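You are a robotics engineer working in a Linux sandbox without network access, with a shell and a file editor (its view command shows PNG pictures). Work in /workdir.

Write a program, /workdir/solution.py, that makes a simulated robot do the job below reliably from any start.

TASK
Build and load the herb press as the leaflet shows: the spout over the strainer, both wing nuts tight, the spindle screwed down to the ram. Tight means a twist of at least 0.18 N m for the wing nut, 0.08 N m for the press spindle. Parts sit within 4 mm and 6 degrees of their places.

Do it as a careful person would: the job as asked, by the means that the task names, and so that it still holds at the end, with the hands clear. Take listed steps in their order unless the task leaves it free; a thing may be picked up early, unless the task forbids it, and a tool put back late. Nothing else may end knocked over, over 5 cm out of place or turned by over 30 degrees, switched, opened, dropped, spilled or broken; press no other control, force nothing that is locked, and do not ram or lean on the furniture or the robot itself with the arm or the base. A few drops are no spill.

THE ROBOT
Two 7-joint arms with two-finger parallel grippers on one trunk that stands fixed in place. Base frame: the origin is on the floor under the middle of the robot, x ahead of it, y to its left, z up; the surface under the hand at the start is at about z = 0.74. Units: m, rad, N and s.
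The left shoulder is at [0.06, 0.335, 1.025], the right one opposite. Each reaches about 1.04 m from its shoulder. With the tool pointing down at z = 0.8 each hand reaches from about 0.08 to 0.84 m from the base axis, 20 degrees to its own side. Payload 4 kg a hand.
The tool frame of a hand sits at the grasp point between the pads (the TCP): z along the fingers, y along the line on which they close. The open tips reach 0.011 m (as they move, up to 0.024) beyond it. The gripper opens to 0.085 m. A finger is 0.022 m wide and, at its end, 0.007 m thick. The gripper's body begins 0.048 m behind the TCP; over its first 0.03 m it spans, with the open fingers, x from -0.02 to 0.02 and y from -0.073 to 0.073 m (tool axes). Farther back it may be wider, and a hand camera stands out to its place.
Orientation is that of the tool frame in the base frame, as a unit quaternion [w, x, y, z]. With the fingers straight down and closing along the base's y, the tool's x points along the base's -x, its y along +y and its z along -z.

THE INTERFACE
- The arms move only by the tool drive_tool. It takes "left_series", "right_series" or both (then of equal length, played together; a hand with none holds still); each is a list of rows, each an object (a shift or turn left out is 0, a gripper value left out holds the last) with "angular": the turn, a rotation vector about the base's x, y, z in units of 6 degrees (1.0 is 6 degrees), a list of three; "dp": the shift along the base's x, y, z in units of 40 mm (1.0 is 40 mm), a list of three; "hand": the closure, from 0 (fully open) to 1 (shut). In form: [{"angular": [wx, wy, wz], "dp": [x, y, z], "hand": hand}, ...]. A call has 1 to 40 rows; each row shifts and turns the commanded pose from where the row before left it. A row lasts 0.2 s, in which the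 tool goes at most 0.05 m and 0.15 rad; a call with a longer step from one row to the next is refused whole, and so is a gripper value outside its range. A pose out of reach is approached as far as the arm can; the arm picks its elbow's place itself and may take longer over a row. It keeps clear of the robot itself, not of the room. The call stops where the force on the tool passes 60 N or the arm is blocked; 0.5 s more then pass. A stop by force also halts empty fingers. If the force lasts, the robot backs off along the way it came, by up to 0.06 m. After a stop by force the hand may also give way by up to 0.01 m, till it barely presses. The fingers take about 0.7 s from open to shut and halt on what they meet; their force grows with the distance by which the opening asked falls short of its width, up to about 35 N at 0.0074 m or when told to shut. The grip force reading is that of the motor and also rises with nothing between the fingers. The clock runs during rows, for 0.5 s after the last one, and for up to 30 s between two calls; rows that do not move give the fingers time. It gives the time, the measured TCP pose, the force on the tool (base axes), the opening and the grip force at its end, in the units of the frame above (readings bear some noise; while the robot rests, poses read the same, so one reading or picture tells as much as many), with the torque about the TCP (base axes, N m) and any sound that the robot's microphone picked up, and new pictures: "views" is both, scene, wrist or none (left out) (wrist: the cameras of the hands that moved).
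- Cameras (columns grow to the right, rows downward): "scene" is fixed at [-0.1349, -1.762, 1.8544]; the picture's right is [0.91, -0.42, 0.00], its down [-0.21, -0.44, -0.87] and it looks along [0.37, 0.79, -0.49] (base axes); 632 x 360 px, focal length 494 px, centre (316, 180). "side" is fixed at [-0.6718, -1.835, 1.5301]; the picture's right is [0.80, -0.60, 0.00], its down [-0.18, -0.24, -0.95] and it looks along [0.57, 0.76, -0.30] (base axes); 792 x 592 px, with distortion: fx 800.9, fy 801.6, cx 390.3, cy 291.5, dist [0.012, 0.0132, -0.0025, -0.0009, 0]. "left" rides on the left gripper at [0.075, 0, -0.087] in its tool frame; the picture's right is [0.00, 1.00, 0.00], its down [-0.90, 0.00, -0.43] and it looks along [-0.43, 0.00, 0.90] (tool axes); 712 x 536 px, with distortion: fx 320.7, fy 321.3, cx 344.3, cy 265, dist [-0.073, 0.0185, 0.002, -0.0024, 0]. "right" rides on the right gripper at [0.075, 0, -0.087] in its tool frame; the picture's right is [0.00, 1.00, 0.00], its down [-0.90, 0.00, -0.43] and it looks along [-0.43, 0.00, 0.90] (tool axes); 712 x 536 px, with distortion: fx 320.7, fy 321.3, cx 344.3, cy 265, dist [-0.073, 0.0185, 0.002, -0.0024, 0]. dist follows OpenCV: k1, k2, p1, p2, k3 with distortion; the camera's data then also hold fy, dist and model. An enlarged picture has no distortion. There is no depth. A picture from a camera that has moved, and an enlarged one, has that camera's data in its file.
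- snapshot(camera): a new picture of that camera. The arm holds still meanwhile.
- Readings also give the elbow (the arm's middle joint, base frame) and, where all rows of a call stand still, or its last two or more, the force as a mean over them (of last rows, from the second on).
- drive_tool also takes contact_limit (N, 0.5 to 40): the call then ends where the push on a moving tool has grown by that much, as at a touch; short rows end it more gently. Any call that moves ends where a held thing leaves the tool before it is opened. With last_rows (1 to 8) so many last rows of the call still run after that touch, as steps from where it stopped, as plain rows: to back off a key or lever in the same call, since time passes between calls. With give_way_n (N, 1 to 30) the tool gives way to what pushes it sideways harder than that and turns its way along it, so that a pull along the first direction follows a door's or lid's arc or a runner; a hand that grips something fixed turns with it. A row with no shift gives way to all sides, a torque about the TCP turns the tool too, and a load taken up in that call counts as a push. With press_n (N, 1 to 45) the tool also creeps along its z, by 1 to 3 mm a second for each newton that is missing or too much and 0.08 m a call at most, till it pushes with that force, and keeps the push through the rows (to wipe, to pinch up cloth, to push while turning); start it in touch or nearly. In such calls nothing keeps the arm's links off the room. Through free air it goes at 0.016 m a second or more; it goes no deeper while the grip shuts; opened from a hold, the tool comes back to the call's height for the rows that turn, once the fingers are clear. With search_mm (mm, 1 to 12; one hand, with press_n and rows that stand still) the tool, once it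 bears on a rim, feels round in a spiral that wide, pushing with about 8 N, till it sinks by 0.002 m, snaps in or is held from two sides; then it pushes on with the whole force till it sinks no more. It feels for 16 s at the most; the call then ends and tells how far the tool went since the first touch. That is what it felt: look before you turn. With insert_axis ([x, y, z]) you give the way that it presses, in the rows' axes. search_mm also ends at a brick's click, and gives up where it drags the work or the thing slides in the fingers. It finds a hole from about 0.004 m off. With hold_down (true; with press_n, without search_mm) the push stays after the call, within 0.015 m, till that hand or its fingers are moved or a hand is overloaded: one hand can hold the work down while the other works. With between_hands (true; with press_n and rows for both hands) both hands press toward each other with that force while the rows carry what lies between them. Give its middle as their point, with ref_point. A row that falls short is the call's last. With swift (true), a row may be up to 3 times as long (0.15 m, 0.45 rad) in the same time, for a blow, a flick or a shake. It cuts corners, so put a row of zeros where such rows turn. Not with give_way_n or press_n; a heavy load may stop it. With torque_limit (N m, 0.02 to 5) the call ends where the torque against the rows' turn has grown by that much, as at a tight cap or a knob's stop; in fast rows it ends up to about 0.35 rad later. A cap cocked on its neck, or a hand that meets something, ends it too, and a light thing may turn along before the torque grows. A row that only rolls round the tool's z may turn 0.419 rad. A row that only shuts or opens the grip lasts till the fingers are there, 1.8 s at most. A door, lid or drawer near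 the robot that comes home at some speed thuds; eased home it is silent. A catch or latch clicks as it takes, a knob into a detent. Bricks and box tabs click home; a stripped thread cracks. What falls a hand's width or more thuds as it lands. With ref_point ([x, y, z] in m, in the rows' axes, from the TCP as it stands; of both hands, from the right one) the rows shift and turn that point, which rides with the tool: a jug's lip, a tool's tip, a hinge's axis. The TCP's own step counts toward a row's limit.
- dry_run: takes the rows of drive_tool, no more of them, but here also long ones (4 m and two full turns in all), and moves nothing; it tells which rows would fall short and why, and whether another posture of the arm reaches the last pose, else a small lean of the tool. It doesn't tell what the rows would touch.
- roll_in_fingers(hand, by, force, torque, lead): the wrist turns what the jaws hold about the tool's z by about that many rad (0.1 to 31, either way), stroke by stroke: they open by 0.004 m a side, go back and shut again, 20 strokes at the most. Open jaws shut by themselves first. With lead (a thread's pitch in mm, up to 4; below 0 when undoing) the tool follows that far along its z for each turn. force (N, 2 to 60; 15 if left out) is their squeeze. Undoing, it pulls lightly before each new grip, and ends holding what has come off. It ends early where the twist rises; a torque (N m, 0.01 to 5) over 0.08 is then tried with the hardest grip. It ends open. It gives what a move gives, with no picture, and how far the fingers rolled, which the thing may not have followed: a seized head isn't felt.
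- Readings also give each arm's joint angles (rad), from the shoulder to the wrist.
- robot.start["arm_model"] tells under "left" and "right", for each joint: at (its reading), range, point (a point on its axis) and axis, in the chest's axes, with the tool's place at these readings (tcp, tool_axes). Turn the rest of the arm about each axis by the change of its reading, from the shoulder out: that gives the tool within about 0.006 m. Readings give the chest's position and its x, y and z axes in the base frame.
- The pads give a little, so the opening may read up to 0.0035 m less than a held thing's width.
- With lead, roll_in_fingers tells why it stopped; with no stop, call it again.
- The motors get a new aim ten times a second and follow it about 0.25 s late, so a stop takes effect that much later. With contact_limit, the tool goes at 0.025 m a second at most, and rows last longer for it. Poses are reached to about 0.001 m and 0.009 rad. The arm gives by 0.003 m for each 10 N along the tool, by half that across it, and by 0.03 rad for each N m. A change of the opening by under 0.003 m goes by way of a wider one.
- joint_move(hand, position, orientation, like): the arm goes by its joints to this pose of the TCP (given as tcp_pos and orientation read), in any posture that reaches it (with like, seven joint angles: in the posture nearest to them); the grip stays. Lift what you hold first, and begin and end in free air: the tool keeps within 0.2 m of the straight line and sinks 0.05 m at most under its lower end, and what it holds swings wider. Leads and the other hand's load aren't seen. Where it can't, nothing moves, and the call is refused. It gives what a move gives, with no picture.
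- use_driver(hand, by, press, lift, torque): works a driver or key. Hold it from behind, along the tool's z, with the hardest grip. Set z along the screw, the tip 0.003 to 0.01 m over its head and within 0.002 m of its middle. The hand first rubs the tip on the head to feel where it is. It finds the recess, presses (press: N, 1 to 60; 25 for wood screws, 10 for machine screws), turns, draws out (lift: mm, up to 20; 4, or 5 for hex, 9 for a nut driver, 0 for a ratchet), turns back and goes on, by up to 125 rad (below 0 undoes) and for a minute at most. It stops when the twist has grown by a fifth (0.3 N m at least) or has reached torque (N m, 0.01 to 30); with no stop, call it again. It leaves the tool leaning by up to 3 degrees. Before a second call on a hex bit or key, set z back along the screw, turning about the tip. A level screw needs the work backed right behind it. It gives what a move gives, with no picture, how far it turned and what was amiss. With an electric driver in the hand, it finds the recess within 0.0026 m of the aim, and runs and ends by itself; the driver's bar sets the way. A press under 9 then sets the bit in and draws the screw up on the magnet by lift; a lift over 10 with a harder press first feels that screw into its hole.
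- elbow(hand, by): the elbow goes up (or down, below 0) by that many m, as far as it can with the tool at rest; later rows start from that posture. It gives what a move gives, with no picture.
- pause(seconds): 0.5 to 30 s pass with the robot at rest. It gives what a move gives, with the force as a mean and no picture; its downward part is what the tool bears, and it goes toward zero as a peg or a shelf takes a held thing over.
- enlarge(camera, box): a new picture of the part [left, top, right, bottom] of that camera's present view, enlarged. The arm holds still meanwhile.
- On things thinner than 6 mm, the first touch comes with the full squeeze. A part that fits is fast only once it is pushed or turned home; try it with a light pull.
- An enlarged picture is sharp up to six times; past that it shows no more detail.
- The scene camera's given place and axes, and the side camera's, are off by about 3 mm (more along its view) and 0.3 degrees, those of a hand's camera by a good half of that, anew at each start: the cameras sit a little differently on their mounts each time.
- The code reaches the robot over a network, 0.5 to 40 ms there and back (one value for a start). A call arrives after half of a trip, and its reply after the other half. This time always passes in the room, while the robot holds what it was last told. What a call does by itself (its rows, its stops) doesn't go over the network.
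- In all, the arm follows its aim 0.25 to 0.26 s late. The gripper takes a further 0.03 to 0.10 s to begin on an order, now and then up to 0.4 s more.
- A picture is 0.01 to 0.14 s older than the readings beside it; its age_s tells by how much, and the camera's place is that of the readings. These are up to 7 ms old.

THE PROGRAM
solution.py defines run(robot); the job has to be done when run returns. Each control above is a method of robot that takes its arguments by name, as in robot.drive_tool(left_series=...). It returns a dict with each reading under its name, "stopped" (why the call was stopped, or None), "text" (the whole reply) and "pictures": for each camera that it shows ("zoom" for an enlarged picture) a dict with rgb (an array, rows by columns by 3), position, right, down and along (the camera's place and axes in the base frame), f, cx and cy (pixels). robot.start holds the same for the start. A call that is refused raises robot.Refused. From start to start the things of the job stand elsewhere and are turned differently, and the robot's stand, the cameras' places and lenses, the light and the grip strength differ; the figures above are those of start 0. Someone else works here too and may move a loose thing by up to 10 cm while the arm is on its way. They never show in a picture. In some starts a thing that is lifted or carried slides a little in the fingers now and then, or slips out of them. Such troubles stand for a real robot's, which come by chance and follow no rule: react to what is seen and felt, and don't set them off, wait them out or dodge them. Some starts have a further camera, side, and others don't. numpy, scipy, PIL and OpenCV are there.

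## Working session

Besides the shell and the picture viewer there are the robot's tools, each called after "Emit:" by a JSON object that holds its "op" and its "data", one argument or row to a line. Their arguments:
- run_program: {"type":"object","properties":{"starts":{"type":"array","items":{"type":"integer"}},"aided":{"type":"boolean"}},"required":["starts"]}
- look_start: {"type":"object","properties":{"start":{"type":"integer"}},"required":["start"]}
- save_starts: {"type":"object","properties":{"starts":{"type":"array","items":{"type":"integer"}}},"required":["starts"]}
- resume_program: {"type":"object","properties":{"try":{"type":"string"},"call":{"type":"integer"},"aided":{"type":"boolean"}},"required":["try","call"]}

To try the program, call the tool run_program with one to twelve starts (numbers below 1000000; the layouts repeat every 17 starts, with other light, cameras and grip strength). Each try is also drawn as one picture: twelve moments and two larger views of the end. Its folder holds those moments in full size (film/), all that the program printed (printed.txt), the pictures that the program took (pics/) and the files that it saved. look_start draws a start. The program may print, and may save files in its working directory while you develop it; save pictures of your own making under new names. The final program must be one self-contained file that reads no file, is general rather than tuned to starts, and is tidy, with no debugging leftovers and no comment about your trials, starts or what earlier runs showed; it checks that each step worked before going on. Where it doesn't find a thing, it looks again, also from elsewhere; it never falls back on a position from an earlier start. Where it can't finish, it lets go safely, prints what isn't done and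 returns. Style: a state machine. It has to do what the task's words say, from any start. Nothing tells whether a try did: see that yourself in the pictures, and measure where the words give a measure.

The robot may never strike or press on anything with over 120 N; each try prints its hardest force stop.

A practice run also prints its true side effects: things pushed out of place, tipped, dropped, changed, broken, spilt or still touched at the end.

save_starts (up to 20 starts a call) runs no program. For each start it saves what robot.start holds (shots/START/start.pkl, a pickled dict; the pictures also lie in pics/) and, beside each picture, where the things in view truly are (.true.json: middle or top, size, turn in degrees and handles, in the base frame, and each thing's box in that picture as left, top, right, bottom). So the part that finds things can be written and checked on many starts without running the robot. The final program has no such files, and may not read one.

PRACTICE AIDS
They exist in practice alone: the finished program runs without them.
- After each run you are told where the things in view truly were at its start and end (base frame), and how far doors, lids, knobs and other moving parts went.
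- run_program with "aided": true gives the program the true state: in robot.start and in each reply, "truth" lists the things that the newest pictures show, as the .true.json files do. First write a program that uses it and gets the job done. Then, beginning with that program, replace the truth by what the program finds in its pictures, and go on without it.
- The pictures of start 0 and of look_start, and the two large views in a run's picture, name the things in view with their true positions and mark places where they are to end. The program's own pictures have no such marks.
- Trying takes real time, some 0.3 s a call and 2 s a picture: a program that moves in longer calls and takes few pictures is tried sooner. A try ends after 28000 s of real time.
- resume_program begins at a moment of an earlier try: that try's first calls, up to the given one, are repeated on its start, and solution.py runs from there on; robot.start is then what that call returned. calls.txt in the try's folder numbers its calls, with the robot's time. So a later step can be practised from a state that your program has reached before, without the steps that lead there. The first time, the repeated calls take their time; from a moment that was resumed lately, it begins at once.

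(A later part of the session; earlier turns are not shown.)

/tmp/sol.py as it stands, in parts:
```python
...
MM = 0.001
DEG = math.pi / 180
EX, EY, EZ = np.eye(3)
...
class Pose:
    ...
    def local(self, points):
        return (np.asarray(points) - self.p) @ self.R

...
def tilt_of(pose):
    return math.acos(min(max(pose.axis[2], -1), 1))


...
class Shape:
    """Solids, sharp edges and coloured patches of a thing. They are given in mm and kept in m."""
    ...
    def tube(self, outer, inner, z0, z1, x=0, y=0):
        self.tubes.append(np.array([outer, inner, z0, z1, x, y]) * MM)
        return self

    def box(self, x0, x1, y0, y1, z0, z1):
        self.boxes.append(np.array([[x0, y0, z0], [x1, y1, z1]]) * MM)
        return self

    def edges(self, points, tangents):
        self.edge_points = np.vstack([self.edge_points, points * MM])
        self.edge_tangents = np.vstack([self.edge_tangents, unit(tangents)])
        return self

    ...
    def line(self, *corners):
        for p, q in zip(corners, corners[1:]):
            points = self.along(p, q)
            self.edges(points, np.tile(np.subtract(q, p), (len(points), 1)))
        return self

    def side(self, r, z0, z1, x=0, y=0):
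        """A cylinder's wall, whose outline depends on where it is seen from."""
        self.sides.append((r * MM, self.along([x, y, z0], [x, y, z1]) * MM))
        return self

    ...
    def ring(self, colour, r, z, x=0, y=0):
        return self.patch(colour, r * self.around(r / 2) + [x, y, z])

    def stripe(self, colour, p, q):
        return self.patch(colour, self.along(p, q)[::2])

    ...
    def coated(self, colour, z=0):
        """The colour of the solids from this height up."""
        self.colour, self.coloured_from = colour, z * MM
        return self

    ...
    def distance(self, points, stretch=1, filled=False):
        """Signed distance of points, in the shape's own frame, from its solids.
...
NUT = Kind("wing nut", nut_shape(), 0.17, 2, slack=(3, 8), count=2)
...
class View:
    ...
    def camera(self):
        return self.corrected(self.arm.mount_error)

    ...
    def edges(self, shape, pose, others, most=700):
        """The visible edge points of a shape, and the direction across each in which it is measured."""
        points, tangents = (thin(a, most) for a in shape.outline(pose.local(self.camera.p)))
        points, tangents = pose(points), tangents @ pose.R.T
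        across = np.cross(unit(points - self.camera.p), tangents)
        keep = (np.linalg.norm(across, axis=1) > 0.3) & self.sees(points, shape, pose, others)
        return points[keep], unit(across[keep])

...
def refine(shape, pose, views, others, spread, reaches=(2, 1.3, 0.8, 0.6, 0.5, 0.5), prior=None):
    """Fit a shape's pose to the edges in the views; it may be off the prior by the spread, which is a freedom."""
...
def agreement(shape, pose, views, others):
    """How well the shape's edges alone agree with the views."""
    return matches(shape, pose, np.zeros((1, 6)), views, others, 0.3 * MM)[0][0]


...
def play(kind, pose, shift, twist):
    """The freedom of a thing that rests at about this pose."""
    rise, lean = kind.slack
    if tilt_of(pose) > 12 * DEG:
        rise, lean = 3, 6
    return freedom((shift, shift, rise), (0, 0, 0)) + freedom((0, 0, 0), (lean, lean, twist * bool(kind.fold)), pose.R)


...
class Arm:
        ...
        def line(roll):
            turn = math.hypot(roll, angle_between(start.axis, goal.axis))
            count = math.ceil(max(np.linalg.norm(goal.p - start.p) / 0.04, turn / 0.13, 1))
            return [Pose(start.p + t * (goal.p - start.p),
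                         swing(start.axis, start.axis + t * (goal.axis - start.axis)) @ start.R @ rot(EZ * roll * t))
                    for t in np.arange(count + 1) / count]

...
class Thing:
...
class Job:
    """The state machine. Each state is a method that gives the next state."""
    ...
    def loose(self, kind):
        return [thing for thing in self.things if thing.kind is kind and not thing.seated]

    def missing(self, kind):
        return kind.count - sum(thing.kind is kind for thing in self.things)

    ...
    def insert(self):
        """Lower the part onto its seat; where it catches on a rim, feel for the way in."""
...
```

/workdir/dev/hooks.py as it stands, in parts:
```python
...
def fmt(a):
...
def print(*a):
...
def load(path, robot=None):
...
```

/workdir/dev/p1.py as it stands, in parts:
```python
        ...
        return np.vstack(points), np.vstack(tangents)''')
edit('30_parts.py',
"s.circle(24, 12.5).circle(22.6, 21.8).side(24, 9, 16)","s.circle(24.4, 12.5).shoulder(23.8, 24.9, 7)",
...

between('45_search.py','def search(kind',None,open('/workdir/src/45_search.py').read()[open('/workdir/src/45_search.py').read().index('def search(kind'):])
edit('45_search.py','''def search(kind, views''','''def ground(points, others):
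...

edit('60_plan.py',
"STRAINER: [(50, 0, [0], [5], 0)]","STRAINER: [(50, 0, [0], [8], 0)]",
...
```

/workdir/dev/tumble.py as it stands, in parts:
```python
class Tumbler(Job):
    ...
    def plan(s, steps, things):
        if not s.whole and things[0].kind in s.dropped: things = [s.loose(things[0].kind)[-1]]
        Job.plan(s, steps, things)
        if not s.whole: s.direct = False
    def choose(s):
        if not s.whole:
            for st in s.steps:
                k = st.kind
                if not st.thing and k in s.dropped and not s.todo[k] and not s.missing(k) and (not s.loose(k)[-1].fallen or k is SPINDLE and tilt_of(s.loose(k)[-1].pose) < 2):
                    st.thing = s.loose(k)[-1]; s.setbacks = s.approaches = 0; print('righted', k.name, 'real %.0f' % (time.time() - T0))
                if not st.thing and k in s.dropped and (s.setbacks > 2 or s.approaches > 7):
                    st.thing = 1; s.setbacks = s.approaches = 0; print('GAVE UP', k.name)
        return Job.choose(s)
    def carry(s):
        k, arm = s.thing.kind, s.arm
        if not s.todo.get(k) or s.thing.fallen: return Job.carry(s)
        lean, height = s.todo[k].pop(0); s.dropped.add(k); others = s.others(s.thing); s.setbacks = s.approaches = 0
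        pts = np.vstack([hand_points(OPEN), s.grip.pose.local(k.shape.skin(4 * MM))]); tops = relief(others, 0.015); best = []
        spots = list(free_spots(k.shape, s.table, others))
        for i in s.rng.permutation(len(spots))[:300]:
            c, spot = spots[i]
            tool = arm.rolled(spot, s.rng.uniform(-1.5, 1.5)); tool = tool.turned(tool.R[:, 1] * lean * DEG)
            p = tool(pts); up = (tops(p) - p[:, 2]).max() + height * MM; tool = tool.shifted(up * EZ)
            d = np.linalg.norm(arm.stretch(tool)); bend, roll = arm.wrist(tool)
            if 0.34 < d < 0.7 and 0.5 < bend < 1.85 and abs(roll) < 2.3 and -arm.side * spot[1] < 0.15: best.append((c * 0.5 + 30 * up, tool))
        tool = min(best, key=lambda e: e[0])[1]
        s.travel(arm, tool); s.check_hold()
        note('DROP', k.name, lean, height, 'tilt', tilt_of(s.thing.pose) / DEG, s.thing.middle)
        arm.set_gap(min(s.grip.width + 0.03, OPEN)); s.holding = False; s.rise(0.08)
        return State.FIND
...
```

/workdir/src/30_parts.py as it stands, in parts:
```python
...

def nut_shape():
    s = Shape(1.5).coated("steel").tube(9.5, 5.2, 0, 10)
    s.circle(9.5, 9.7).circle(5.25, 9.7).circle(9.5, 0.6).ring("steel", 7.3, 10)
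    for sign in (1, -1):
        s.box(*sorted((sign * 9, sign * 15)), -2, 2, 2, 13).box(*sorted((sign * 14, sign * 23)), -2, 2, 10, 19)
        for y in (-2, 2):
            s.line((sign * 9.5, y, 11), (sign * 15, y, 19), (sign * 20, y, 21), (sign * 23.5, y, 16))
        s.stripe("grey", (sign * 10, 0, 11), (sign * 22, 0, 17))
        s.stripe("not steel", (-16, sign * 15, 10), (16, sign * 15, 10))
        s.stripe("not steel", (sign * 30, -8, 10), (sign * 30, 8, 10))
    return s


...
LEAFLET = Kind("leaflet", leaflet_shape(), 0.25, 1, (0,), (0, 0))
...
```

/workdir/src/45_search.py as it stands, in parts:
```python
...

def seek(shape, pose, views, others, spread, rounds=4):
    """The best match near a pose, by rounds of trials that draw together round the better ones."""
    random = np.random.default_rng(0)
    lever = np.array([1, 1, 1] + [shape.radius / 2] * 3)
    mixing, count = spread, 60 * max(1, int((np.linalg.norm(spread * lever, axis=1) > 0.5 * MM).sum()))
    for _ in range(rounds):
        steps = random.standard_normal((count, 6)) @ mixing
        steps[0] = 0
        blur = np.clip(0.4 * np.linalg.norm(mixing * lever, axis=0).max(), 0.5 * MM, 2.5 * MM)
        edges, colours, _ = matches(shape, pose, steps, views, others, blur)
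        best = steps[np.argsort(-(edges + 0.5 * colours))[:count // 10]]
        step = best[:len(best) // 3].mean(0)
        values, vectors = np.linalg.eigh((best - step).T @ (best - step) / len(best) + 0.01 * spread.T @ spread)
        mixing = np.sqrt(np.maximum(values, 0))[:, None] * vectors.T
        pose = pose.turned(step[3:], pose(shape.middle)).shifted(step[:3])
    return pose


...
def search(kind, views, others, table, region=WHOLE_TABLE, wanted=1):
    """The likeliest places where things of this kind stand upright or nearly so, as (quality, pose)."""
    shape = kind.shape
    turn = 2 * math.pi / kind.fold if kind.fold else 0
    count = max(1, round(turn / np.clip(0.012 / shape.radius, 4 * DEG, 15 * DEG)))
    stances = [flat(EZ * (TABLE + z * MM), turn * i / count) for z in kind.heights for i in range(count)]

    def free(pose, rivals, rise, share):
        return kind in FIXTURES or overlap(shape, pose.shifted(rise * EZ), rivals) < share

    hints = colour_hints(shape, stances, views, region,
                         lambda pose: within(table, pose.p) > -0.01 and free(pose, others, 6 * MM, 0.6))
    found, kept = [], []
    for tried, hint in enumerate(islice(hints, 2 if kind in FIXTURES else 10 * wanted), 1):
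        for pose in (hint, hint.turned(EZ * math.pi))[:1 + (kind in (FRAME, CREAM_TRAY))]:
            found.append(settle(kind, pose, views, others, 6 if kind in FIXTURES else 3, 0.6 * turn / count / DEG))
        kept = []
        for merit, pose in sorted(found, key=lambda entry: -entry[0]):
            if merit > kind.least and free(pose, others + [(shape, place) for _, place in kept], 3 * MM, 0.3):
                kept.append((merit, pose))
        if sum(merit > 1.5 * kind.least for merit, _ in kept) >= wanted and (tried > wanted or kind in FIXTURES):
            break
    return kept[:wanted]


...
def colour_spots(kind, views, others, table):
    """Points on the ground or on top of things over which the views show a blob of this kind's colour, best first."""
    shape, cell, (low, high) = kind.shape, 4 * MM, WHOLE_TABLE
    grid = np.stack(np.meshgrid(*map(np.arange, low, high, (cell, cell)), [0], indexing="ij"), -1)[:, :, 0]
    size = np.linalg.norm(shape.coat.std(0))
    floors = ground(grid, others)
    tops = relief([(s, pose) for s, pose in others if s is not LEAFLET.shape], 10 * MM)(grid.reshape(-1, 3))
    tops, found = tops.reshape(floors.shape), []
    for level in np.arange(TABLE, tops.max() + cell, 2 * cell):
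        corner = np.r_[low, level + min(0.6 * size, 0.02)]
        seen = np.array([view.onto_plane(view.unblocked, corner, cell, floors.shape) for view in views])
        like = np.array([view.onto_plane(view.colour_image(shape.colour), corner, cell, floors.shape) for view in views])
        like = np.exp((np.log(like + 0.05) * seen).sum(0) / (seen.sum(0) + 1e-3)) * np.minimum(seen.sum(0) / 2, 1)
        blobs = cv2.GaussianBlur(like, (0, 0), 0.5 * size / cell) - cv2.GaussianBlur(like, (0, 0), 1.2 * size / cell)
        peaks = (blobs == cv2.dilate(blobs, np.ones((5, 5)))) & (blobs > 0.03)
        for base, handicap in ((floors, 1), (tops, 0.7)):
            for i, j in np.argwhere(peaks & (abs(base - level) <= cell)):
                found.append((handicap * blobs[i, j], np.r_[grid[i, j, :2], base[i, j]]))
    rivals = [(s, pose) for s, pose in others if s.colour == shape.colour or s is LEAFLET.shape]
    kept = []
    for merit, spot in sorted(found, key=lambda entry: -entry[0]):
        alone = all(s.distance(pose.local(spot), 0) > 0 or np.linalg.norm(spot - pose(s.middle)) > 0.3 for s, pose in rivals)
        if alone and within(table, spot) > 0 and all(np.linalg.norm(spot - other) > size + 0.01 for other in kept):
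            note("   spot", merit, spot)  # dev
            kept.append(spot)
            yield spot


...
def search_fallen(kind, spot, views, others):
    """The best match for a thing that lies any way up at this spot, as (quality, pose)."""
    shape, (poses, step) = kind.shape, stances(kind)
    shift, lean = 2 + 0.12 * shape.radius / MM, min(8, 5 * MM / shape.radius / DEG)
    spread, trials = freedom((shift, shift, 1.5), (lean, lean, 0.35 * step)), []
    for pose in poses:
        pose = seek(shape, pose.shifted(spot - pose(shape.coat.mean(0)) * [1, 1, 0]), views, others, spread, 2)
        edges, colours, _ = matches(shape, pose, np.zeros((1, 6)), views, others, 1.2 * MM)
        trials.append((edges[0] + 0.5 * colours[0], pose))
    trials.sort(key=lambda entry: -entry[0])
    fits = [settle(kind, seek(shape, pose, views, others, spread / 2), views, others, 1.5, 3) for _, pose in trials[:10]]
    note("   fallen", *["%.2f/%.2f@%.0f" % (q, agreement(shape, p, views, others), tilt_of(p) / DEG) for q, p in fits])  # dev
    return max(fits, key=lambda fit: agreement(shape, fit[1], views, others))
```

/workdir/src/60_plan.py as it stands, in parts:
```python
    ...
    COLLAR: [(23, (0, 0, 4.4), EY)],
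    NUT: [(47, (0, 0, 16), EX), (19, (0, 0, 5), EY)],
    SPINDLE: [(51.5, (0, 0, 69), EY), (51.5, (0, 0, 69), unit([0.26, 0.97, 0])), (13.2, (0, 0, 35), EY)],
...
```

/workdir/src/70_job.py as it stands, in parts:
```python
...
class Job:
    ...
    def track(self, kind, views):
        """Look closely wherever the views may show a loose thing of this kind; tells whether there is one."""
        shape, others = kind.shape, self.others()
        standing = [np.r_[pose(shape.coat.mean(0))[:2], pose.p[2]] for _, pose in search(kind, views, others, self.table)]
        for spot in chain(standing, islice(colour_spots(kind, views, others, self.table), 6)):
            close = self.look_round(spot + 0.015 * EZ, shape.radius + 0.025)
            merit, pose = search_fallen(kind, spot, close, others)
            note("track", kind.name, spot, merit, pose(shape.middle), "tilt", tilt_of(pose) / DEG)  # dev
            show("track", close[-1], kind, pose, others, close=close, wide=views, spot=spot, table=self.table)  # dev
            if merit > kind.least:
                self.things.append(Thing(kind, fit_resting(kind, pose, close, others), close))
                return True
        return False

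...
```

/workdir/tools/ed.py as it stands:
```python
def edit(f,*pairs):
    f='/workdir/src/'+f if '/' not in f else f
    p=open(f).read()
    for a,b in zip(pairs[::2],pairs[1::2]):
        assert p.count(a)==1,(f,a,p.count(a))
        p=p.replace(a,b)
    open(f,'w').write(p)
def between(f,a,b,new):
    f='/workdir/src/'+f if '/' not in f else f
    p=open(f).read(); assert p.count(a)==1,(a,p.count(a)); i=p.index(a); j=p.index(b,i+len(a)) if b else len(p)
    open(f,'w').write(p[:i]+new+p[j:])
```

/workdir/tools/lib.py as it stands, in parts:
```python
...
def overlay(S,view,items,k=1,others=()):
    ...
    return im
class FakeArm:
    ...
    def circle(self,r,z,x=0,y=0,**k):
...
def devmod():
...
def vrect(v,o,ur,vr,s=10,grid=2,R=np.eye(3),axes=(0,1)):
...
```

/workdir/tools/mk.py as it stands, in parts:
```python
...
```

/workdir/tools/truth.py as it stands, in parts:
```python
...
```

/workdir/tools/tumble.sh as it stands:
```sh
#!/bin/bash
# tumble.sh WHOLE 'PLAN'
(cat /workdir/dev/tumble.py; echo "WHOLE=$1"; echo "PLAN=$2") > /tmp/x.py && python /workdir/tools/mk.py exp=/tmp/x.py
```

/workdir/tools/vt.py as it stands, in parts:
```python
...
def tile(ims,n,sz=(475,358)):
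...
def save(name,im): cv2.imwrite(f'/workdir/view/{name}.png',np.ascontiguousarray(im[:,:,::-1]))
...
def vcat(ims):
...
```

```bash
cd /workdir && grep -E "^(DROP|track|   fallen|>>|plan|      true|lowered|load|carry)" runs/026_start3/log.txt | cut -c1-200 | head -120
```

```text
plan right cost 2.49 grip 0 0.046 direct True open 0.06 yaw 135 lean 0.849
      true [0.09 0.71 -0.00] yaw 131 tilt 0 foot 0.745 
plan right cost 2.44 grip 0 0.046 direct True open 0.06 yaw 135 lean 0
      true [0.17 0.88 -0.00] yaw 131 tilt 0 foot 0.745 
DROP oil cup 85 15 tilt 85.1 [0.7475 0.0223 0.8157]
   fallen 0.55/0.66@0 0.55/0.66@0 0.56/0.66@0 0.56/0.66@0 0.55/0.66@0 0.56/0.66@0 0.56/0.66@0 0.55/0.66@0 0.33/0.69@179 0.34/0.69@179
track oil cup [0.7858 0.0004 0.7417] 0.344 [0.7855 0.0005 0.7569] tilt 179
      true [-0.47 -0.46 -1.90] yaw 160 tilt 0 foot 0.74 
plan right cost 70.9 grip 40.9 0.046 direct False open 0.06 yaw -98 lean 59.2
      true [-0.50 -0.28 -1.67] yaw 160 tilt 0 foot 0.74 
plan right cost 70.5 grip 40.9 0.046 direct False open 0.06 yaw -98 lean 58.8
      true [-0.59 -0.17 -1.10] yaw 160 tilt 0 foot 0.74 
carry False [0.4800 -0.1461 0.7613] tool yaw -90
load 0.508 [0.33 0.16 0.24] [-0.00 0.47 0.01]
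      true [0.08 -1.61 0.64] yaw -176 tilt 111 foot 0.756 
lowered [-0.35 0.40 -0.65]
   fallen 0.42/0.54@1 0.41/0.54@1 0.42/0.54@0 0.42/0.54@1 0.41/0.54@0 0.42/0.54@1 0.42/0.54@1 0.42/0.54@1 0.27/0.46@173 0.27/0.50@179
track oil cup [0.4732 -0.2157 0.7402] 0.418 [0.4746 -0.2173 0.7557] tilt 0.539
      true [0.36 0.34 -0.70] yaw 160 tilt 0 foot 0.74 
>> righted oil cup real 248
plan right cost 6.82 grip 4 0.019 direct True open 0.033 yaw -109 lean 3.57
      true [-0.21 0.07 0.50] yaw 92 tilt 0 foot 0.745 
plan right cost 4.01 grip 1.5 0.019 direct True open 0.033 yaw -110 lean 0
      true [-0.22 0.09 0.50] yaw 92 tilt 0 foot 0.745 
DROP wing nut 85 10 tilt 84.8 [0.7124 -0.3133 0.8550]
   fallen 0.01/0.02@119 0.01/0.02@59 0.00/0.01@116 0.01/0.02@118 0.00/0.02@119 0.01/0.02@68 0.00/0.01@107 0.01/0.02@118 0.00/0.01@72 0.01/0.02@59
track wing nut [0.9986 -0.0061 0.7511] 0.00527 [0.9909 -0.0244 0.7672] tilt 68.5
   fallen 0.24/0.34@124 0.24/0.33@123 0.23/0.33@124 0.24/0.34@124 0.24/0.34@124 0.23/0.33@123 0.12/0.13@15 0.12/0.14@17 0.11/0.12@13 0.15/0.20@156
track wing nut [0.7920 -0.3200 0.7400] 0.24 [0.7983 -0.3189 0.7469] tilt 124
      true [-0.29 0.85 1.12] yaw 38 tilt 126 foot 0.734 
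>> choose: there is no way to take hold of the wing nut
>> choose: there is no way to take hold of the wing nut
   fallen 0.29/0.35@6 0.30/0.36@5 0.30/0.35@5 0.30/0.36@5 0.30/0.35@6 0.29/0.34@5 0.30/0.35@6 0.29/0.34@5 0.30/0.35@5 0.29/0.34@6
track wing nut [0.3946 -0.4603 0.7458] 0.303 [0.3944 -0.4603 0.7563] tilt 5.39
      true [-0.39 0.32 -0.28] yaw -3 tilt 5 foot 0.744 
plan right cost 5.56 grip 0 0.019 direct True open 0.033 yaw 177 lean 0
      true [0.07 0.28 1.50] yaw -3 tilt 5 foot 0.744 
plan right cost 5.76 grip 0 0.019 direct True open 0.033 yaw 177 lean 0
      true [0.18 0.39 1.50] yaw -3 tilt 5 foot 0.744 
carry False [0.5400 -0.3880 0.7450] tool yaw 180
load 0.48 [0.06 0.14 0.05] [0.05 -0.05 -0.03]
      true [0.59 0.90 1.52] yaw 0 tilt 5 foot 0.765 
lowered [0.10 -0.16 -0.24]
plan right cost 0.122 grip 0 0.019 direct True open 0.033 yaw 180 lean 0
      true [0.04 0.25 0.50] yaw 0 tilt 0 foot 0.745 
plan right cost 0.122 grip 0 0.019 direct True open 0.033 yaw 180 lean 0
      true [0.04 0.22 0.50] yaw 0 tilt 0 foot 0.745 
carry False [0.5400 -0.3880 0.7450] tool yaw 180
load 0.401 [-0.03 -0.03 -0.19] [-0.02 -0.03 -0.05]
      true [-0.59 0.60 0.91] yaw 0 tilt 1 foot 0.765 
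lowered [-0.06 0.04 0.19]
plan right cost 0.122 grip 0 0.019 direct True open 0.033 yaw 180 lean 0
      true [0.13 0.33 0.50] yaw 0 tilt 0 foot 0.745 
plan right cost 0.122 grip 0 0.019 direct True open 0.033 yaw -180 lean 0
      true [0.18 0.46 0.50] yaw 0 tilt 0 foot 0.745 
carry False [0.5400 -0.3880 0.7450] tool yaw 180
load 0.389 [1.18 0.09 0.04] [0.03 4.99 -0.07]
      true [0.13 0.27 0.63] yaw 0 tilt 0 foot 0.765 
lowered [0.2206 0.1011 0.7719]
plan right cost 0.122 grip 0 0.019 direct True open 0.033 yaw -180 lean 0
      true [-0.34 -0.16 0.50] yaw 0 tilt 0 foot 0.745 
plan right cost 0.122 grip 0 0.019 direct True open 0.033 yaw -180 lean 0
      true [-0.35 0.03 0.50] yaw 0 tilt 0 foot 0.745 
carry False [0.5400 -0.3880 0.7450] tool yaw 180
load 0.42 [-0.01 0.13 -0.08] [0.03 -0.03 -0.00]
      true [-0.26 0.41 1.46] yaw 0 tilt 0 foot 0.765 
lowered [-0.56 0.86 0.28]
plan right cost 0.122 grip 0 0.019 direct True open 0.033 yaw -180 lean 0
      true [-0.32 0.65 0.50] yaw 0 tilt 0 foot 0.745 
plan right cost 0.122 grip 0 0.019 direct True open 0.033 yaw -180 lean 0
      true [-0.41 0.57 0.50] yaw 0 tilt 0 foot 0.745 
carry False [0.5400 -0.3880 0.7450] tool yaw 180
load 0.407 [1.11 0.11 -0.07] [0.03 4.99 -0.02]
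      true [-0.20 0.37 0.41] yaw 0 tilt 0 foot 0.765 
lowered [-0.02 0.08 0.76]
plan right cost 0.122 grip 0 0.019 direct True open 0.033 yaw -180 lean 0
      true [0.01 0.08 0.50] yaw 0 tilt 0 foot 0.745 
plan right cost 0.122 grip 0 0.019 direct True open 0.033 yaw -180 lean 0
      true [0.06 0.09 0.50] yaw 0 tilt 0 foot 0.745 
carry False [0.5400 -0.3880 0.7450] tool yaw 180
load 0.409 [1.13 0.10 -0.19] [0.03 4.99 -0.03]
      true [-0.44 0.10 0.63] yaw 0 tilt 0 foot 0.765 
lowered [0.3838 0.7853 0.8700]
plan right cost 0.122 grip 0 0.019 direct True open 0.033 yaw -180 lean 0
      true [-0.13 0.26 0.50] yaw 0 tilt 0 foot 0.745 
plan right cost 0.122 grip 0 0.019 direct True open 0.033 yaw -180 lean 0
      true [-0.22 0.49 0.50] yaw 0 tilt 0 foot 0.745 
carry False [0.5400 -0.3880 0.7450] tool yaw 180
load 0.398 [1.09 0.12 -0.19] [0.04 5.00 -0.03]
      true [-0.36 0.53 1.54] yaw 0 tilt 0 foot 0.765 
lowered [-0.33 0.96 0.66]
plan right cost 0.122 grip 0 0.019 direct True open 0.033 yaw 180 lean 0
      true [0.26 0.40 0.50] yaw 0 tilt 0 foot 0.745 
plan right cost 0.122 grip 0 0.019 direct True open 0.033 yaw 180 lean 0
      true [0.14 0.42 0.50] yaw 0 tilt 0 foot 0.745 
carry False [0.5400 -0.3880 0.7450] tool yaw 180
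load 0.398 [1.13 0.05 -0.14] [0.01 4.97 -0.08]
      true [-0.49 0.53 1.20] yaw 0 tilt 1 foot 0.764 
lowered [-0.98 -0.16 0.66]
>> GAVE UP wing nut
plan right cost 0.0209 grip 0 0.0237 direct True open 0.0377 yaw -165 lean 1.69
      true [-0.43 0.86 0.25] yaw -119 tilt 0 foot 0.745 
plan right cost 0.00612 grip 0 0.0237 direct True open 0.0377 yaw -165 lean 0
      true [-0.33 0.92 0.25] yaw -119 tilt 0 foot 0.745 
DROP ram 90 15 tilt 90.1 [0.7673 0.0337 0.8403]
   fallen 0.56/0.59@1 0.56/0.59@1 0.56/0.59@1 0.56/0.59@1 0.56/0.59@1 0.56/0.59@1 0.56/0.59@1 0.56/0.59@1 0.56/0.59@1 0.56/0.59@1
track ram [0.8029 0.0184 0.7424] 0.561 [0.8032 0.0181 0.7625] tilt 1.14
      true [0.77 -0.08 -1.47] yaw -158 tilt 0 foot 0.74 
>> righted ram real 715
plan right cost 0.864 grip 0 0.0585 direct True open 0.0725 yaw -60 lean 1.36
      true [0.30 0.15 -0.25] yaw 6 tilt 0 foot 0.74 
plan right cost 0.265 grip 0 0.0585 direct True open 0.0725 yaw -60 lean 0
      true [0.03 0.45 -0.25] yaw 6 tilt 0 foot 0.74 
DROP stave basket 85 15 tilt 84.9 [0.7515 -0.2677 0.8104]
   fallen 0.29/0.40@1 0.28/0.41@1 0.24/0.31@3 0.21/0.25@8 0.28/0.41@1 0.25/0.33@6 0.19/0.24@13 0.22/0.27@4 0.28/0.42@1 0.29/0.41@1
track stave basket [0.7395 -0.3153 0.7379] 0.282 [0.7395 -0.3151 0.7675] tilt 1.12
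      true [-0.51 0.12 -0.52] yaw 5 tilt 180 foot 0.74 
>> righted stave basket real 785
plan right cost 0.0112 grip 0 0.0515 direct True open 0.0655 yaw 122 lean 1.5
      true [-0.72 0.63 0.50] yaw -133 tilt 0 foot 0.74 
```

```bash
cd /workdir && sed -n '/^DROP spindle/,$p' runs/026_start3/log.txt | grep -E "^(DROP|track|   fallen|>>|plan|      true|   spot)" | cut -c1-170 | head -24; ls runs/026_start3/*track*.jpg | head -30 | xargs -n1 basename | tr '\n' ' '; cat tools/sheet.py
```

```text
DROP spindle 30 20 tilt 29.9 [0.5339 0.0356 0.7969]
   spot 0.3 [0.6600 0.3080 0.7450]
   fallen 0.12/0.20@92 0.04/0.09@108 0.12/0.17@95 0.07/0.19@22 0.07/0.19@22 0.07/0.17@95 0.06/0.13@2 0.06/0.13@11 0.04/0.08@118 0.08/0.12@79
track spindle [0.6600 0.3080 0.7450] 0.115 [0.6577 0.2720 0.7685] tilt 92
   spot 0.259 [0.4160 0.0360 0.7400]
   fallen 0.17/0.25@167 0.14/0.21@167 0.14/0.20@169 0.16/0.24@160 0.16/0.23@165 0.17/0.26@167 0.10/0.16@147 0.06/0.08@40 0.12/0.16@157 0.09/0.14@160
track spindle [0.4160 0.0360 0.7400] 0.167 [0.4111 0.0371 0.7783] tilt 167
   spot 0.231 [0.5960 0.2960 0.7450]
   fallen 0.10/0.16@95 0.09/0.15@97 0.06/0.10@79 0.07/0.10@70 0.07/0.11@89 0.08/0.11@94 0.05/0.07@77 0.06/0.06@79 0.07/0.11@108 0.09/0.13@107
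track spindle [0.5960 0.2960 0.7450] 0.0976 [0.5729 0.3003 0.7653] tilt 95.3
   spot 0.216 [0.4880 0.0240 0.7400]
   fallen 0.27/0.38@72 0.27/0.39@72 0.26/0.43@72 0.25/0.40@72 0.26/0.42@72 0.26/0.42@72 0.27/0.40@72 0.14/0.19@106 0.13/0.24@107 0.06/0.09@87
track spindle [0.4880 0.0240 0.7400] 0.263 [0.5147 0.0314 0.7583] tilt 72.1
      true [-0.67 -0.36 -0.28] yaw -73 tilt 72 foot 0.719 
   spot 0.142 [0.7920 0.0160 0.7400]
   fallen 0.23/0.41@175 0.23/0.41@174 0.22/0.41@174 0.23/0.41@174 0.23/0.40@174 0.23/0.41@174 0.22/0.41@174 0.23/0.39@174 0.23/0.41@174 0.22/0.40@175
track spindle [0.7920 0.0160 0.7400] 0.228 [0.8014 0.0197 0.7730] tilt 174
   spot 0.124 [0.4720 -0.2280 0.7400]
   fallen 0.06/0.09@172 0.06/0.09@164 0.06/0.09@159 0.05/0.09@161 0.06/0.12@133 0.07/0.14@132 0.06/0.13@51 0.06/0.12@50 0.06/0.13@136 0.07/0.14@150
track spindle [0.4720 -0.2280 0.7400] 0.0661 [0.4589 -0.2319 0.7776] tilt 132
>> find: the spindle is not to be seen
   spot 0.346 [0.4160 0.0320 0.7400]
   fallen 0.14/0.21@167 0.12/0.21@170 0.09/0.14@141 0.15/0.24@156 0.08/0.13@131 0.08/0.14@138 0.06/0.15@66 0.06/0.14@67 0.08/0.15@145 0.14/0.26@154
track spindle [0.4160 0.0320 0.7400] 0.141 [0.4055 0.0392 0.7755] tilt 154
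v050_track_cup.jpg v078_track_cup.jpg v101_track_nut.jpg v106_track_nut.jpg v124_track_nut.jpg v253_track_ram.jpg v276_track_basket.jpg v299_track_spindle.jpg v303_track_spindle.jpg v307_track_spindle.jpg v311_track_spindle.jpg v315_track_spindle.jpg v320_track_spindle.jpg v338_track_spindle.jpg v342_track_spindle.jpg v347_track_spindle.jpg v351_track_spindle.jpg v355_track_spindle.jpg v360_track_spindle.jpg v378_track_spindle.jpg v382_track_spindle.jpg v387_track_spindle.jpg v391_track_spindle.jpg v395_track_spindle.jpg v400_track_spindle.jpg """sheet.py RUNGLOB FILEGLOB[,FILEGLOB] [cols] [w]"""
import sys,glob,cv2,os,numpy as np
sys.path.insert(0,'/workdir/tools')
from vt import *
fs=[f for d in sorted(glob.glob('/workdir/runs/'+sys.argv[1])) for g in sys.argv[2].split(',') for f in sorted(glob.glob(d+'/'+g))]
n=int(sys.argv[3]) if len(sys.argv)>3 else 4; w=int(sys.argv[4]) if len(sys.argv)>4 else 1600//n
ims=[]
for f in fs[:30]:
    im=cv2.imread(f)[:,:,::-1]; im=cv2.resize(im,(w,w*3//4),interpolation=cv2.INTER_AREA).copy()
    cv2.putText(im,f.split('runs/')[1][:3]+' '+os.path.basename(f)[:-4],(3,14),0,0.45,(255,255,0),1); ims.append(im)
save('sheet',tile(ims,n,(w,w*3//4))); print(len(fs))
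```

```bash
cd /workdir && python tools/sheet.py '026*' 'v050_track*.jpg,v106_track*.jpg,v311_track*.jpg,v315_track*.jpg,v276_track*.jpg,v253_track*.jpg' 3 520
```

```text
6
```

View /workdir/view/sheet.png

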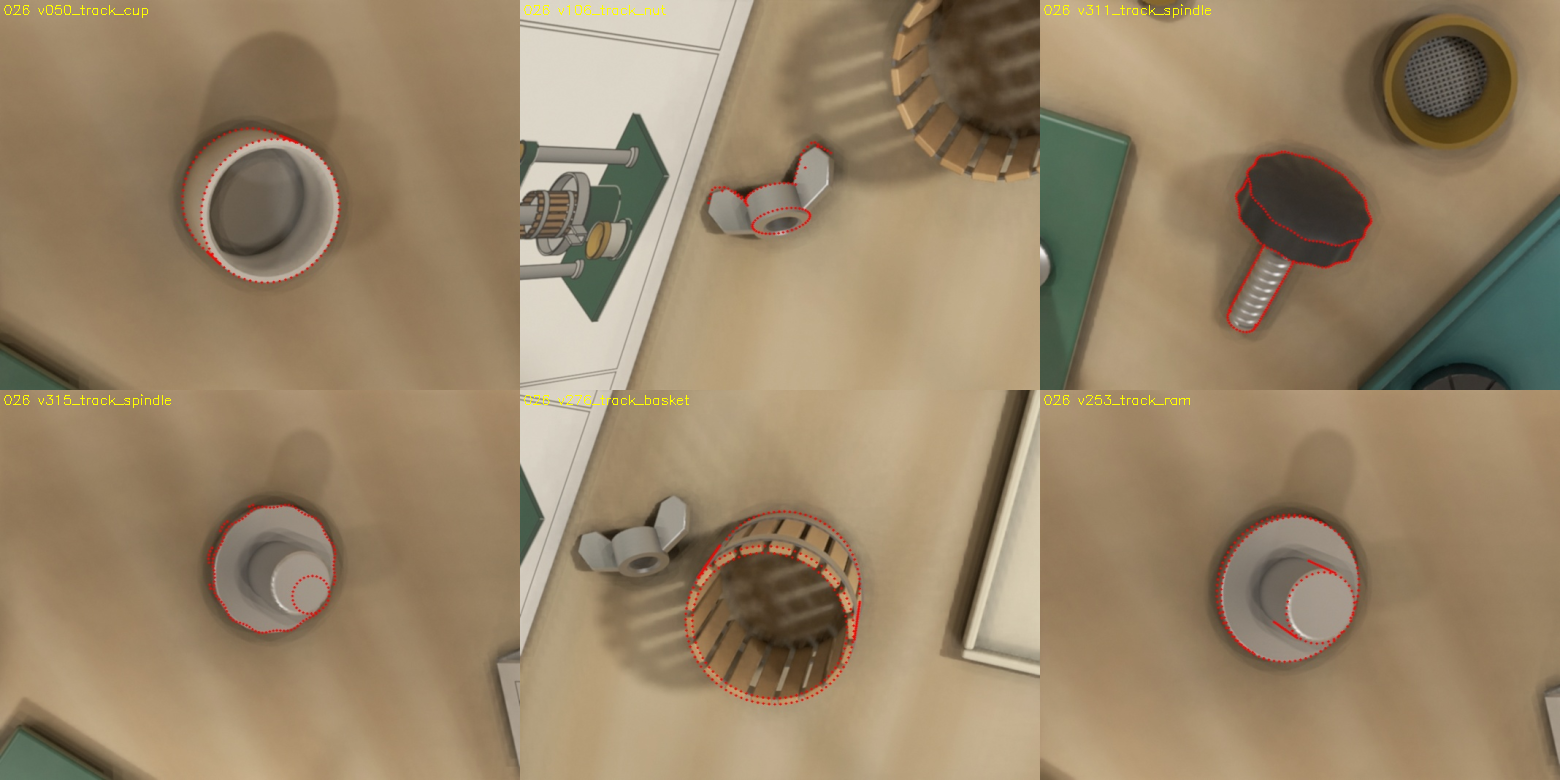

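```bash
cd /workdir && cat > dev/t31.py <<'EOF'
import sys; sys.path.insert(0,'/workdir/tools')
from lib import *
S=devmod(); MM=1e-3; from sol import *
d=S.load(glob.glob('runs/026*/v106_track_nut.pkl')[0]); pose=d['pose']
ims=[]
for v in d['close']:
    s=np.sign(pose.local(v.camera.p)[1])
    ims.append(vrect(v,pose([0,s*2*MM,0]),(-28,28),(-6,26),s=14,grid=2,R=pose.R,axes=(0,2)))
save('a',vcat(ims))
EOF
python dev/t31.py
```

```text
(no output)
```

View /workdir/view/a.png

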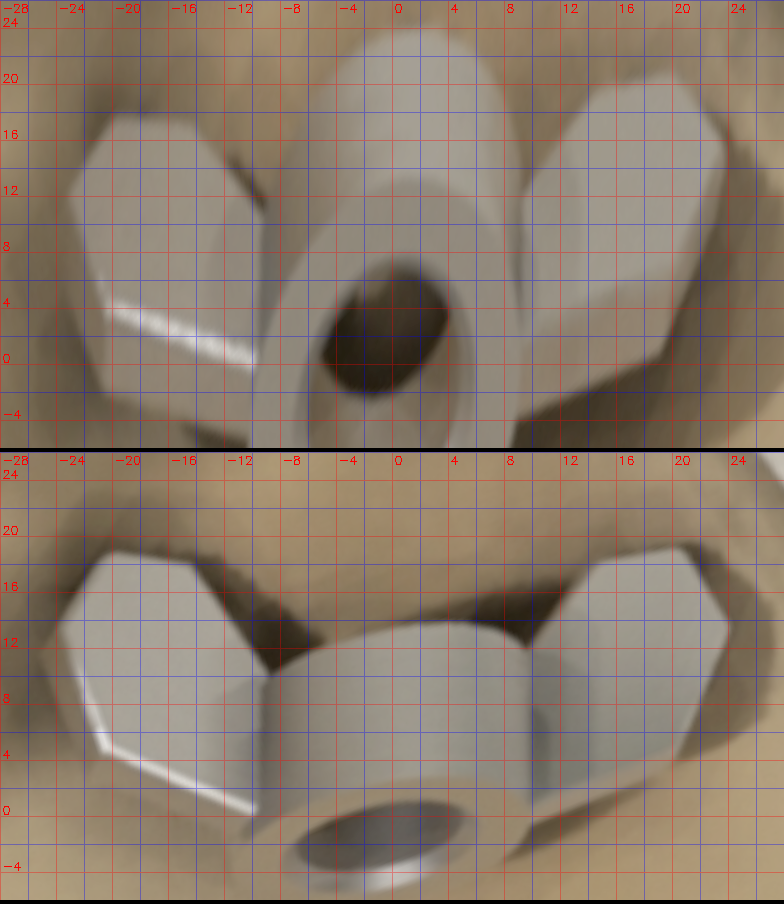

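```bash
cd /workdir && cat > dev/t32.py <<'EOF'
import sys; sys.path.insert(0,'/workdir/tools')
from lib import *
S=devmod(); MM=1e-3; from sol import *
def nut(p):
    (x0,z0,x1,z1,x2,z2,x3,z3,x4,z4,x5,z5,t,r,zt,ri,zb,zi)=p
    s = Shape(1.5).coated("steel").tube(9.5, 5.2, 0, 10)
    s.circle(r, zt).circle(ri, zt).circle(r, zb).circle(ri,zi).side(r,1,9).ring("steel", 7.3, 10)
    for sign in (1, -1):
        for x,y,a,b in ((9,15,3,12),(14,21,5,18),(20,23,11,16)): s.box(*sorted((sign*x, sign*y)), -2, 2, a, b)
        for y in (-t, t):
            s.line(*[(sign*x,y,z) for x,z in ((x0,z0),(x1,z1),(x2,z2),(x3,z3),(x4,z4),(x5,z5))])
    return s
p=np.array([9.5,1,20.3,5,23.7,13.8,20.3,19.5,14.5,18.3,9.3,10.8,2,9.5,9.7,5.25,.4,.3])
D=[]
d=S.load(glob.glob('runs/026*/v106_track_nut.pkl')[0]); D+=[(d['close'],d['pose'])]*3
print([t for t in d['truth'] if t['name']=='wing nut'])
for f in sorted(glob.glob('runs/024_start2[569]/v*sight_nut.pkl'))[:12:2]:
    d=S.load(f); c=S.load(sorted(glob.glob(f.rsplit('/',1)[0]+'/v*sight_nut.pkl'))[sorted(glob.glob(f.rsplit('/',1)[0]+'/v*sight_nut.pkl')).index(f)+1]); D.append(([d['view'],c['view']],c['pose']))
def score(s): return np.mean([agreement(s,q,v,[]) for v,q in D])
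print('old',[round(agreement(NUT.shape,q,v,[]),2) for v,q in D])
for it,step in enumerate((.6,.4,.25,.15)):
    s=nut(p); D=[(v,refine(s,q,v,[],play(NUT,q,2,4))) for v,q in D]; best=score(s)
    for i in range(len(p)):
        if i in (0,10): continue
        for dd in (step,-step):
            q=p.copy(); q[i]+=dd*(.4 if i>=12 else 1); sc=score(nut(q))
            if sc>best+.001: best,p=sc,q; break
    print(round(best,3),p.round(1))
s=nut(p); print([round(agreement(s,q,v,[]),2) for v,q in D],[round(tilt_of(q)/DEG,1) for v,q in D])
save('a',tile([overlay(S,v,[(s,q)]) for vs,q in D[2:5] for v in vs],3))
EOF
python dev/t32.py
```

```text
[{'name': 'wing nut', 'centre': [0.394, -0.46, 0.756], 'size': [0.047, 0.018, 0.021], 'yaw': -3.0, 'tilt': 5, 'foot_top_z': [0.744, 0.769]}, {'name': 'wing nut', 'centre': [0.798, -0.318, 0.748], 'size': [0.047, 0.018, 0.021], 'yaw': 38.0, 'tilt': 126, 'foot_top_z': [0.734, 0.761]}]
old [np.float64(0.34), np.float64(0.34), np.float64(0.34), np.float64(0.55), np.float64(0.56), np.float64(0.55), np.float64(0.36), np.float64(0.57), np.float64(0.47)]
0.492 [ 9.5  1.  19.7  5.  23.7 13.8 20.3 19.5 14.5 18.3  9.3 10.8  2.   9.5  9.7  5.5  0.2  0.3]
0.502 [ 9.5  1.  19.7  5.  23.3 13.8 20.3 19.5 14.5 18.3  9.3 10.8  2.   9.5  9.7  5.5  0.   0.3]
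0.509 [ 9.5  1.  20.   5.  23.3 13.8 20.3 19.5 14.5 18.3  9.3 10.8  1.9  9.5  9.7  5.6 -0.1  0.3]
0.503 [ 9.5  1.  20.   5.  23.3 13.8 20.3 19.5 14.5 18.3  9.3 10.8  1.9  9.5  9.7  5.5 -0.1  0.3]
[np.float64(0.46), np.float64(0.46), np.float64(0.46), np.float64(0.54), np.float64(0.57), np.float64(0.56), np.float64(0.37), np.float64(0.58), np.float64(0.54)] [122.9, 122.9, 122.9, 1.6, 2.4, 1.6, 15.5, 1.9, 2.1]
```

View /workdir/view/a.png

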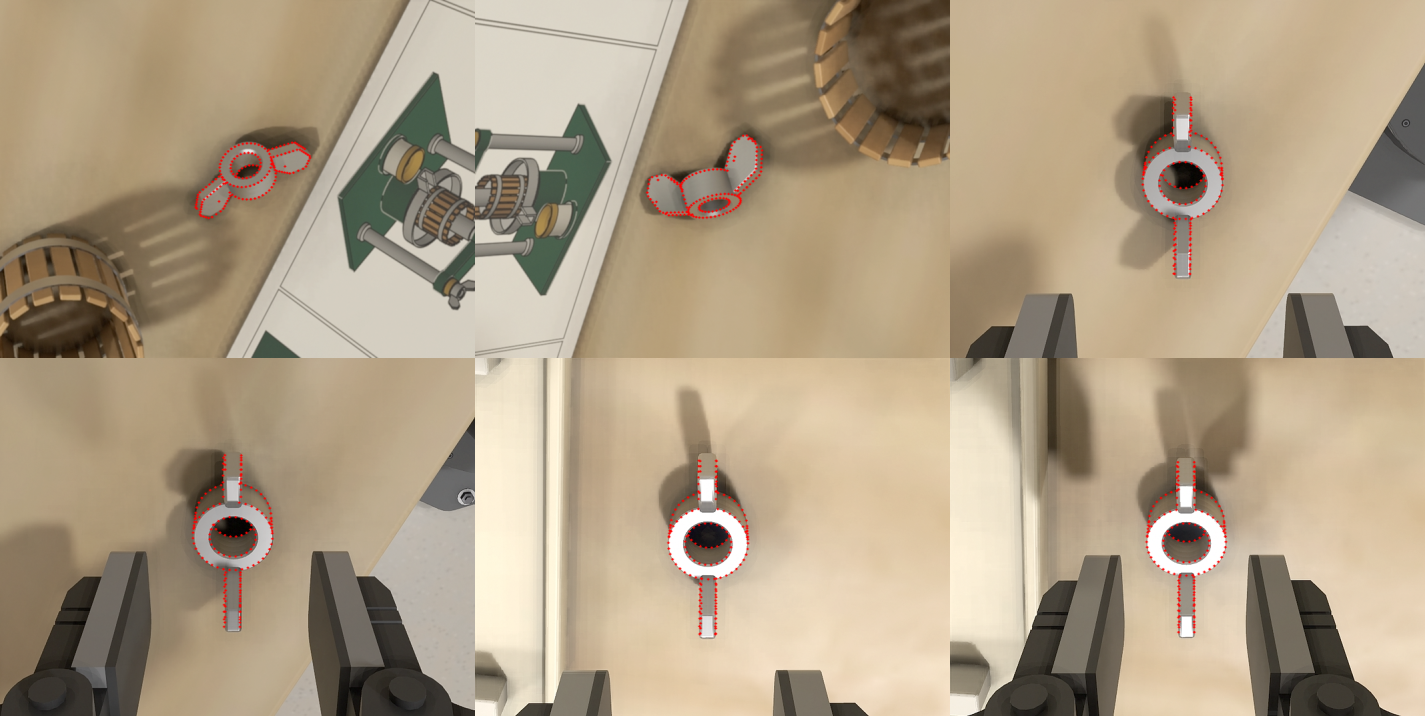

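```bash
cd /workdir && cat > /tmp/e4.py <<'EOF'
import sys; sys.path.insert(0,'/workdir/tools')
from ed import *
between('30_parts.py','def nut_shape():','        s.stripe("grey", (sign * 10','''def nut_shape():
    s = Shape(1.5).coated("steel").tube(9.5, 5.2, 0, 10).ring("steel", 7.3, 10)
    s.circle(9.5, 9.7).circle(5.45, 9.7).circle(9.5, 0.2).circle(5.45, 0.3).side(9.5, 1, 9)
    wing = ((9.5, 1), (20, 5.2), (23.4, 14.3), (20.3, 20.3), (14.5, 19), (9.3, 11))
    for sign in (1, -1):
        for x0, x1, z0, z1 in ((9, 15, 3, 12), (14.5, 20.3, 5.2, 19.8), (20, 23, 12, 16)):
            s.box(*sorted((sign * x0, sign * x1)), -1.9, 1.9, z0, z1)
        for y in (-1.95, 1.95):
            s.line(*((sign * x, y, z) for x, z in wing))
''')
edit('60_plan.py','NUT: [(47, (0, 0, 16), EX)','NUT: [(46.8, (0, 0, 14.3), EX)')
edit('45_search.py','''def seek(shape''','''def evidence(shape, pose, views, others):
    """How much of what the views show the shape accounts for: the more edges agree, the more."""
    return sum((agreement(shape, pose, [view], others) - 0.15) * len(view.edges(shape, pose, others, 9999)[0])
               for view in views)


def seek(shape''',
'''    return max(fits, key=lambda fit: agreement(shape, fit[1], views, others))
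''','''    return max(fits, key=lambda fit: evidence(shape, fit[1], views, others))
''',
'''"%.2f/%.2f@%.0f" % (q, agreement(shape, p, views, others), tilt_of(p) / DEG)''','''"%.2f/%.0f@%.0f" % (q, evidence(shape, p, views, others), tilt_of(p) / DEG)''',
'''    rivals = [(s, pose) for s, pose in others if s.colour == shape.colour or s is LEAFLET.shape]
    kept = []
    for merit, spot in sorted(found, key=lambda entry: -entry[0]):
        alone = all(s.distance(pose.local(spot), 0) > 0 or np.linalg.norm(spot - pose(s.middle)) > 0.3 for s, pose in rivals)
        if alone and within''','''    kept = []
    for merit, spot in sorted(found, key=lambda entry: -entry[0]):
        free = all(s.distance(pose.local(spot + 5 * MM * EZ), filled=True) > 1 * MM for s, pose in others)
        if free and within''')
edit('/workdir/dev/tumble.py','''        Job.plan(s, steps, things)
''','''        k = things[0].kind
        if s.todo.get(k) and len(s.todo[k][0]) > 2 and not things[0].fallen:
            real = globals()['grips']; sel = [g for g in real(k) if abs(math.degrees(math.asin(-g.pose.R[2, 0])) - s.todo[k][0][2]) < 1]
            globals()['grips'] = lambda kind: sel
            try: Job.plan(s, steps, things)
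            finally: globals()['grips'] = real
        else: Job.plan(s, steps, things)
''','lean, height = s.todo[k].pop(0);','lean, height, *_ = s.todo[k].pop(0);',
"if not st.thing and k in s.dropped and (s.setbacks > 2 or s.approaches > 7):","if not st.thing and k in s.dropped and (s.setbacks > 1 or s.approaches > 7 or s.missing(k) and s.loose(k) and s.setbacks):",
"and -arm.side * spot[1] < 0.15:","and -arm.side * spot[1] < 0.15 and spot[0] < 0.68:")
EOF
python /tmp/e4.py; cat > dev/t33.py <<'EOF'
"""t33.py GLOB: redo the close search on saved tracks"""
import sys; sys.path.insert(0,'/workdir/tools')
from lib import *
S=devmod(); MM=1e-3; from sol import *
import time
ims=[]
for g in sys.argv[1:]:
  for f in sorted(glob.glob('runs/'+g+'.pkl')):
    d=S.load(f); k=d['kind']; others=[(a.shape,p) for a,p in d['others']]; t=time.time()
    T=[t_ for t_ in d['truth'] or [] if t_['name'].split()[-1]==k.name.split()[-1] and np.linalg.norm((t_['centre']-d['spot'])[:2])<.06]
    q,p=search_fallen(k,d['spot'],d['close'],others)
    print(f[5:-4],'q %.2f tilt %.0f'%(q,tilt_of(p)/DEG),[(t_['tilt'],fmt((t_['centre']-p(k.shape.middle))/MM)) for t_ in T],'%.0fs'%(time.time()-t))
    ims+=[overlay(S,v,[(k.shape,p)],others=others) for v in d['close']]
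save('a',tile(ims[:16],4,(400,300)))
EOF
python dev/t33.py '026*/v0*track*' '026*/v1*track*' '026*/v2[57]*track*' '026*/v311*track*' | cut -c1-180
```

```text
   fallen 0.55/203@0 0.55/202@0 0.56/204@0 0.56/203@0 0.55/202@0 0.56/203@0 0.56/204@0 0.55/203@0 0.33/139@179 0.34/141@179
026_start3/v050_track_cup q 0.56 tilt 0 [(0, '[-0.45 -0.48 -1.18]')] 16s
   fallen 0.42/148@1 0.41/148@1 0.42/149@0 0.42/150@1 0.41/148@0 0.42/149@1 0.42/147@1 0.42/149@1 0.27/72@173 0.27/89@179
026_start3/v078_track_cup q 0.42 tilt 1 [(0, '[0.34 0.37 -0.75]')] 20s
   fallen 0.00/-45@122 0.00/-41@120 0.00/-43@137 0.00/-35@98 0.00/-38@121 0.00/-34@93 0.00/-34@147 0.00/-47@51 0.00/-38@140 0.00/-29@120
026_start3/v101_track_nut q 0.00 tilt 120 [] 42s
   fallen 0.28/103@125 0.27/103@125 0.27/102@125 0.27/102@125 0.28/103@125 0.28/102@124 0.13/1@1 0.13/-6@20 0.28/103@125 0.12/4@6
026_start3/v106_track_nut q 0.28 tilt 125 [(126, '[-0.15 0.91 0.15]')] 45s
   fallen 0.30/80@5 0.30/77@5 0.30/76@5 0.29/73@5 0.30/80@5 0.30/81@5 0.30/79@5 0.29/73@5 0.29/73@5 0.29/73@5
026_start3/v124_track_nut q 0.30 tilt 5 [(5, '[-0.41 0.28 -0.72]')] 47s
   fallen 0.56/160@1 0.56/160@1 0.56/160@1 0.56/159@1 0.56/159@1 0.56/159@1 0.56/158@1 0.56/159@1 0.56/160@1 0.56/159@1
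026_start3/v253_track_ram q 0.56 tilt 1 [(0, '[0.78 -0.09 -1.48]')] 18s
   fallen 0.29/131@1 0.28/134@1 0.24/75@3 0.21/50@8 0.28/137@1 0.25/85@6 0.19/39@13 0.22/56@4 0.28/139@1 0.29/135@1
026_start3/v276_track_basket q 0.28 tilt 1 [(180, '[-0.51 0.12 -0.52]')] 16s
   fallen 0.27/111@72 0.27/115@72 0.26/129@72 0.25/117@72 0.26/125@72 0.26/126@72 0.27/116@72 0.14/26@106 0.13/48@107 0.06/-26@87
026_start3/v311_track_spindle q 0.26 tilt 72 [(72, '[-0.67 -0.36 -0.28]')] 22s
```

```bash
cd /workdir && python - <<'EOF'
import sys; sys.path.insert(0,'/workdir/tools')
from ed import *
edit('70_job.py','''            if merit > kind.least:
                self.things.append(Thing(kind, fit_resting''','''            if merit > 0.7 * kind.least and agreement(shape, pose, close, others) > 0.25:
                self.things.append(Thing(kind, fit_resting''')
EOF
tools/tumble.sh False '{CUP:[(58,2,24)],BASKET:[(58,2,24)],RAM:[(70,2,24)],NUT:[(75,2,24)],SPINDLE:[(30,20)]}'
```

```text
2210 lines
```

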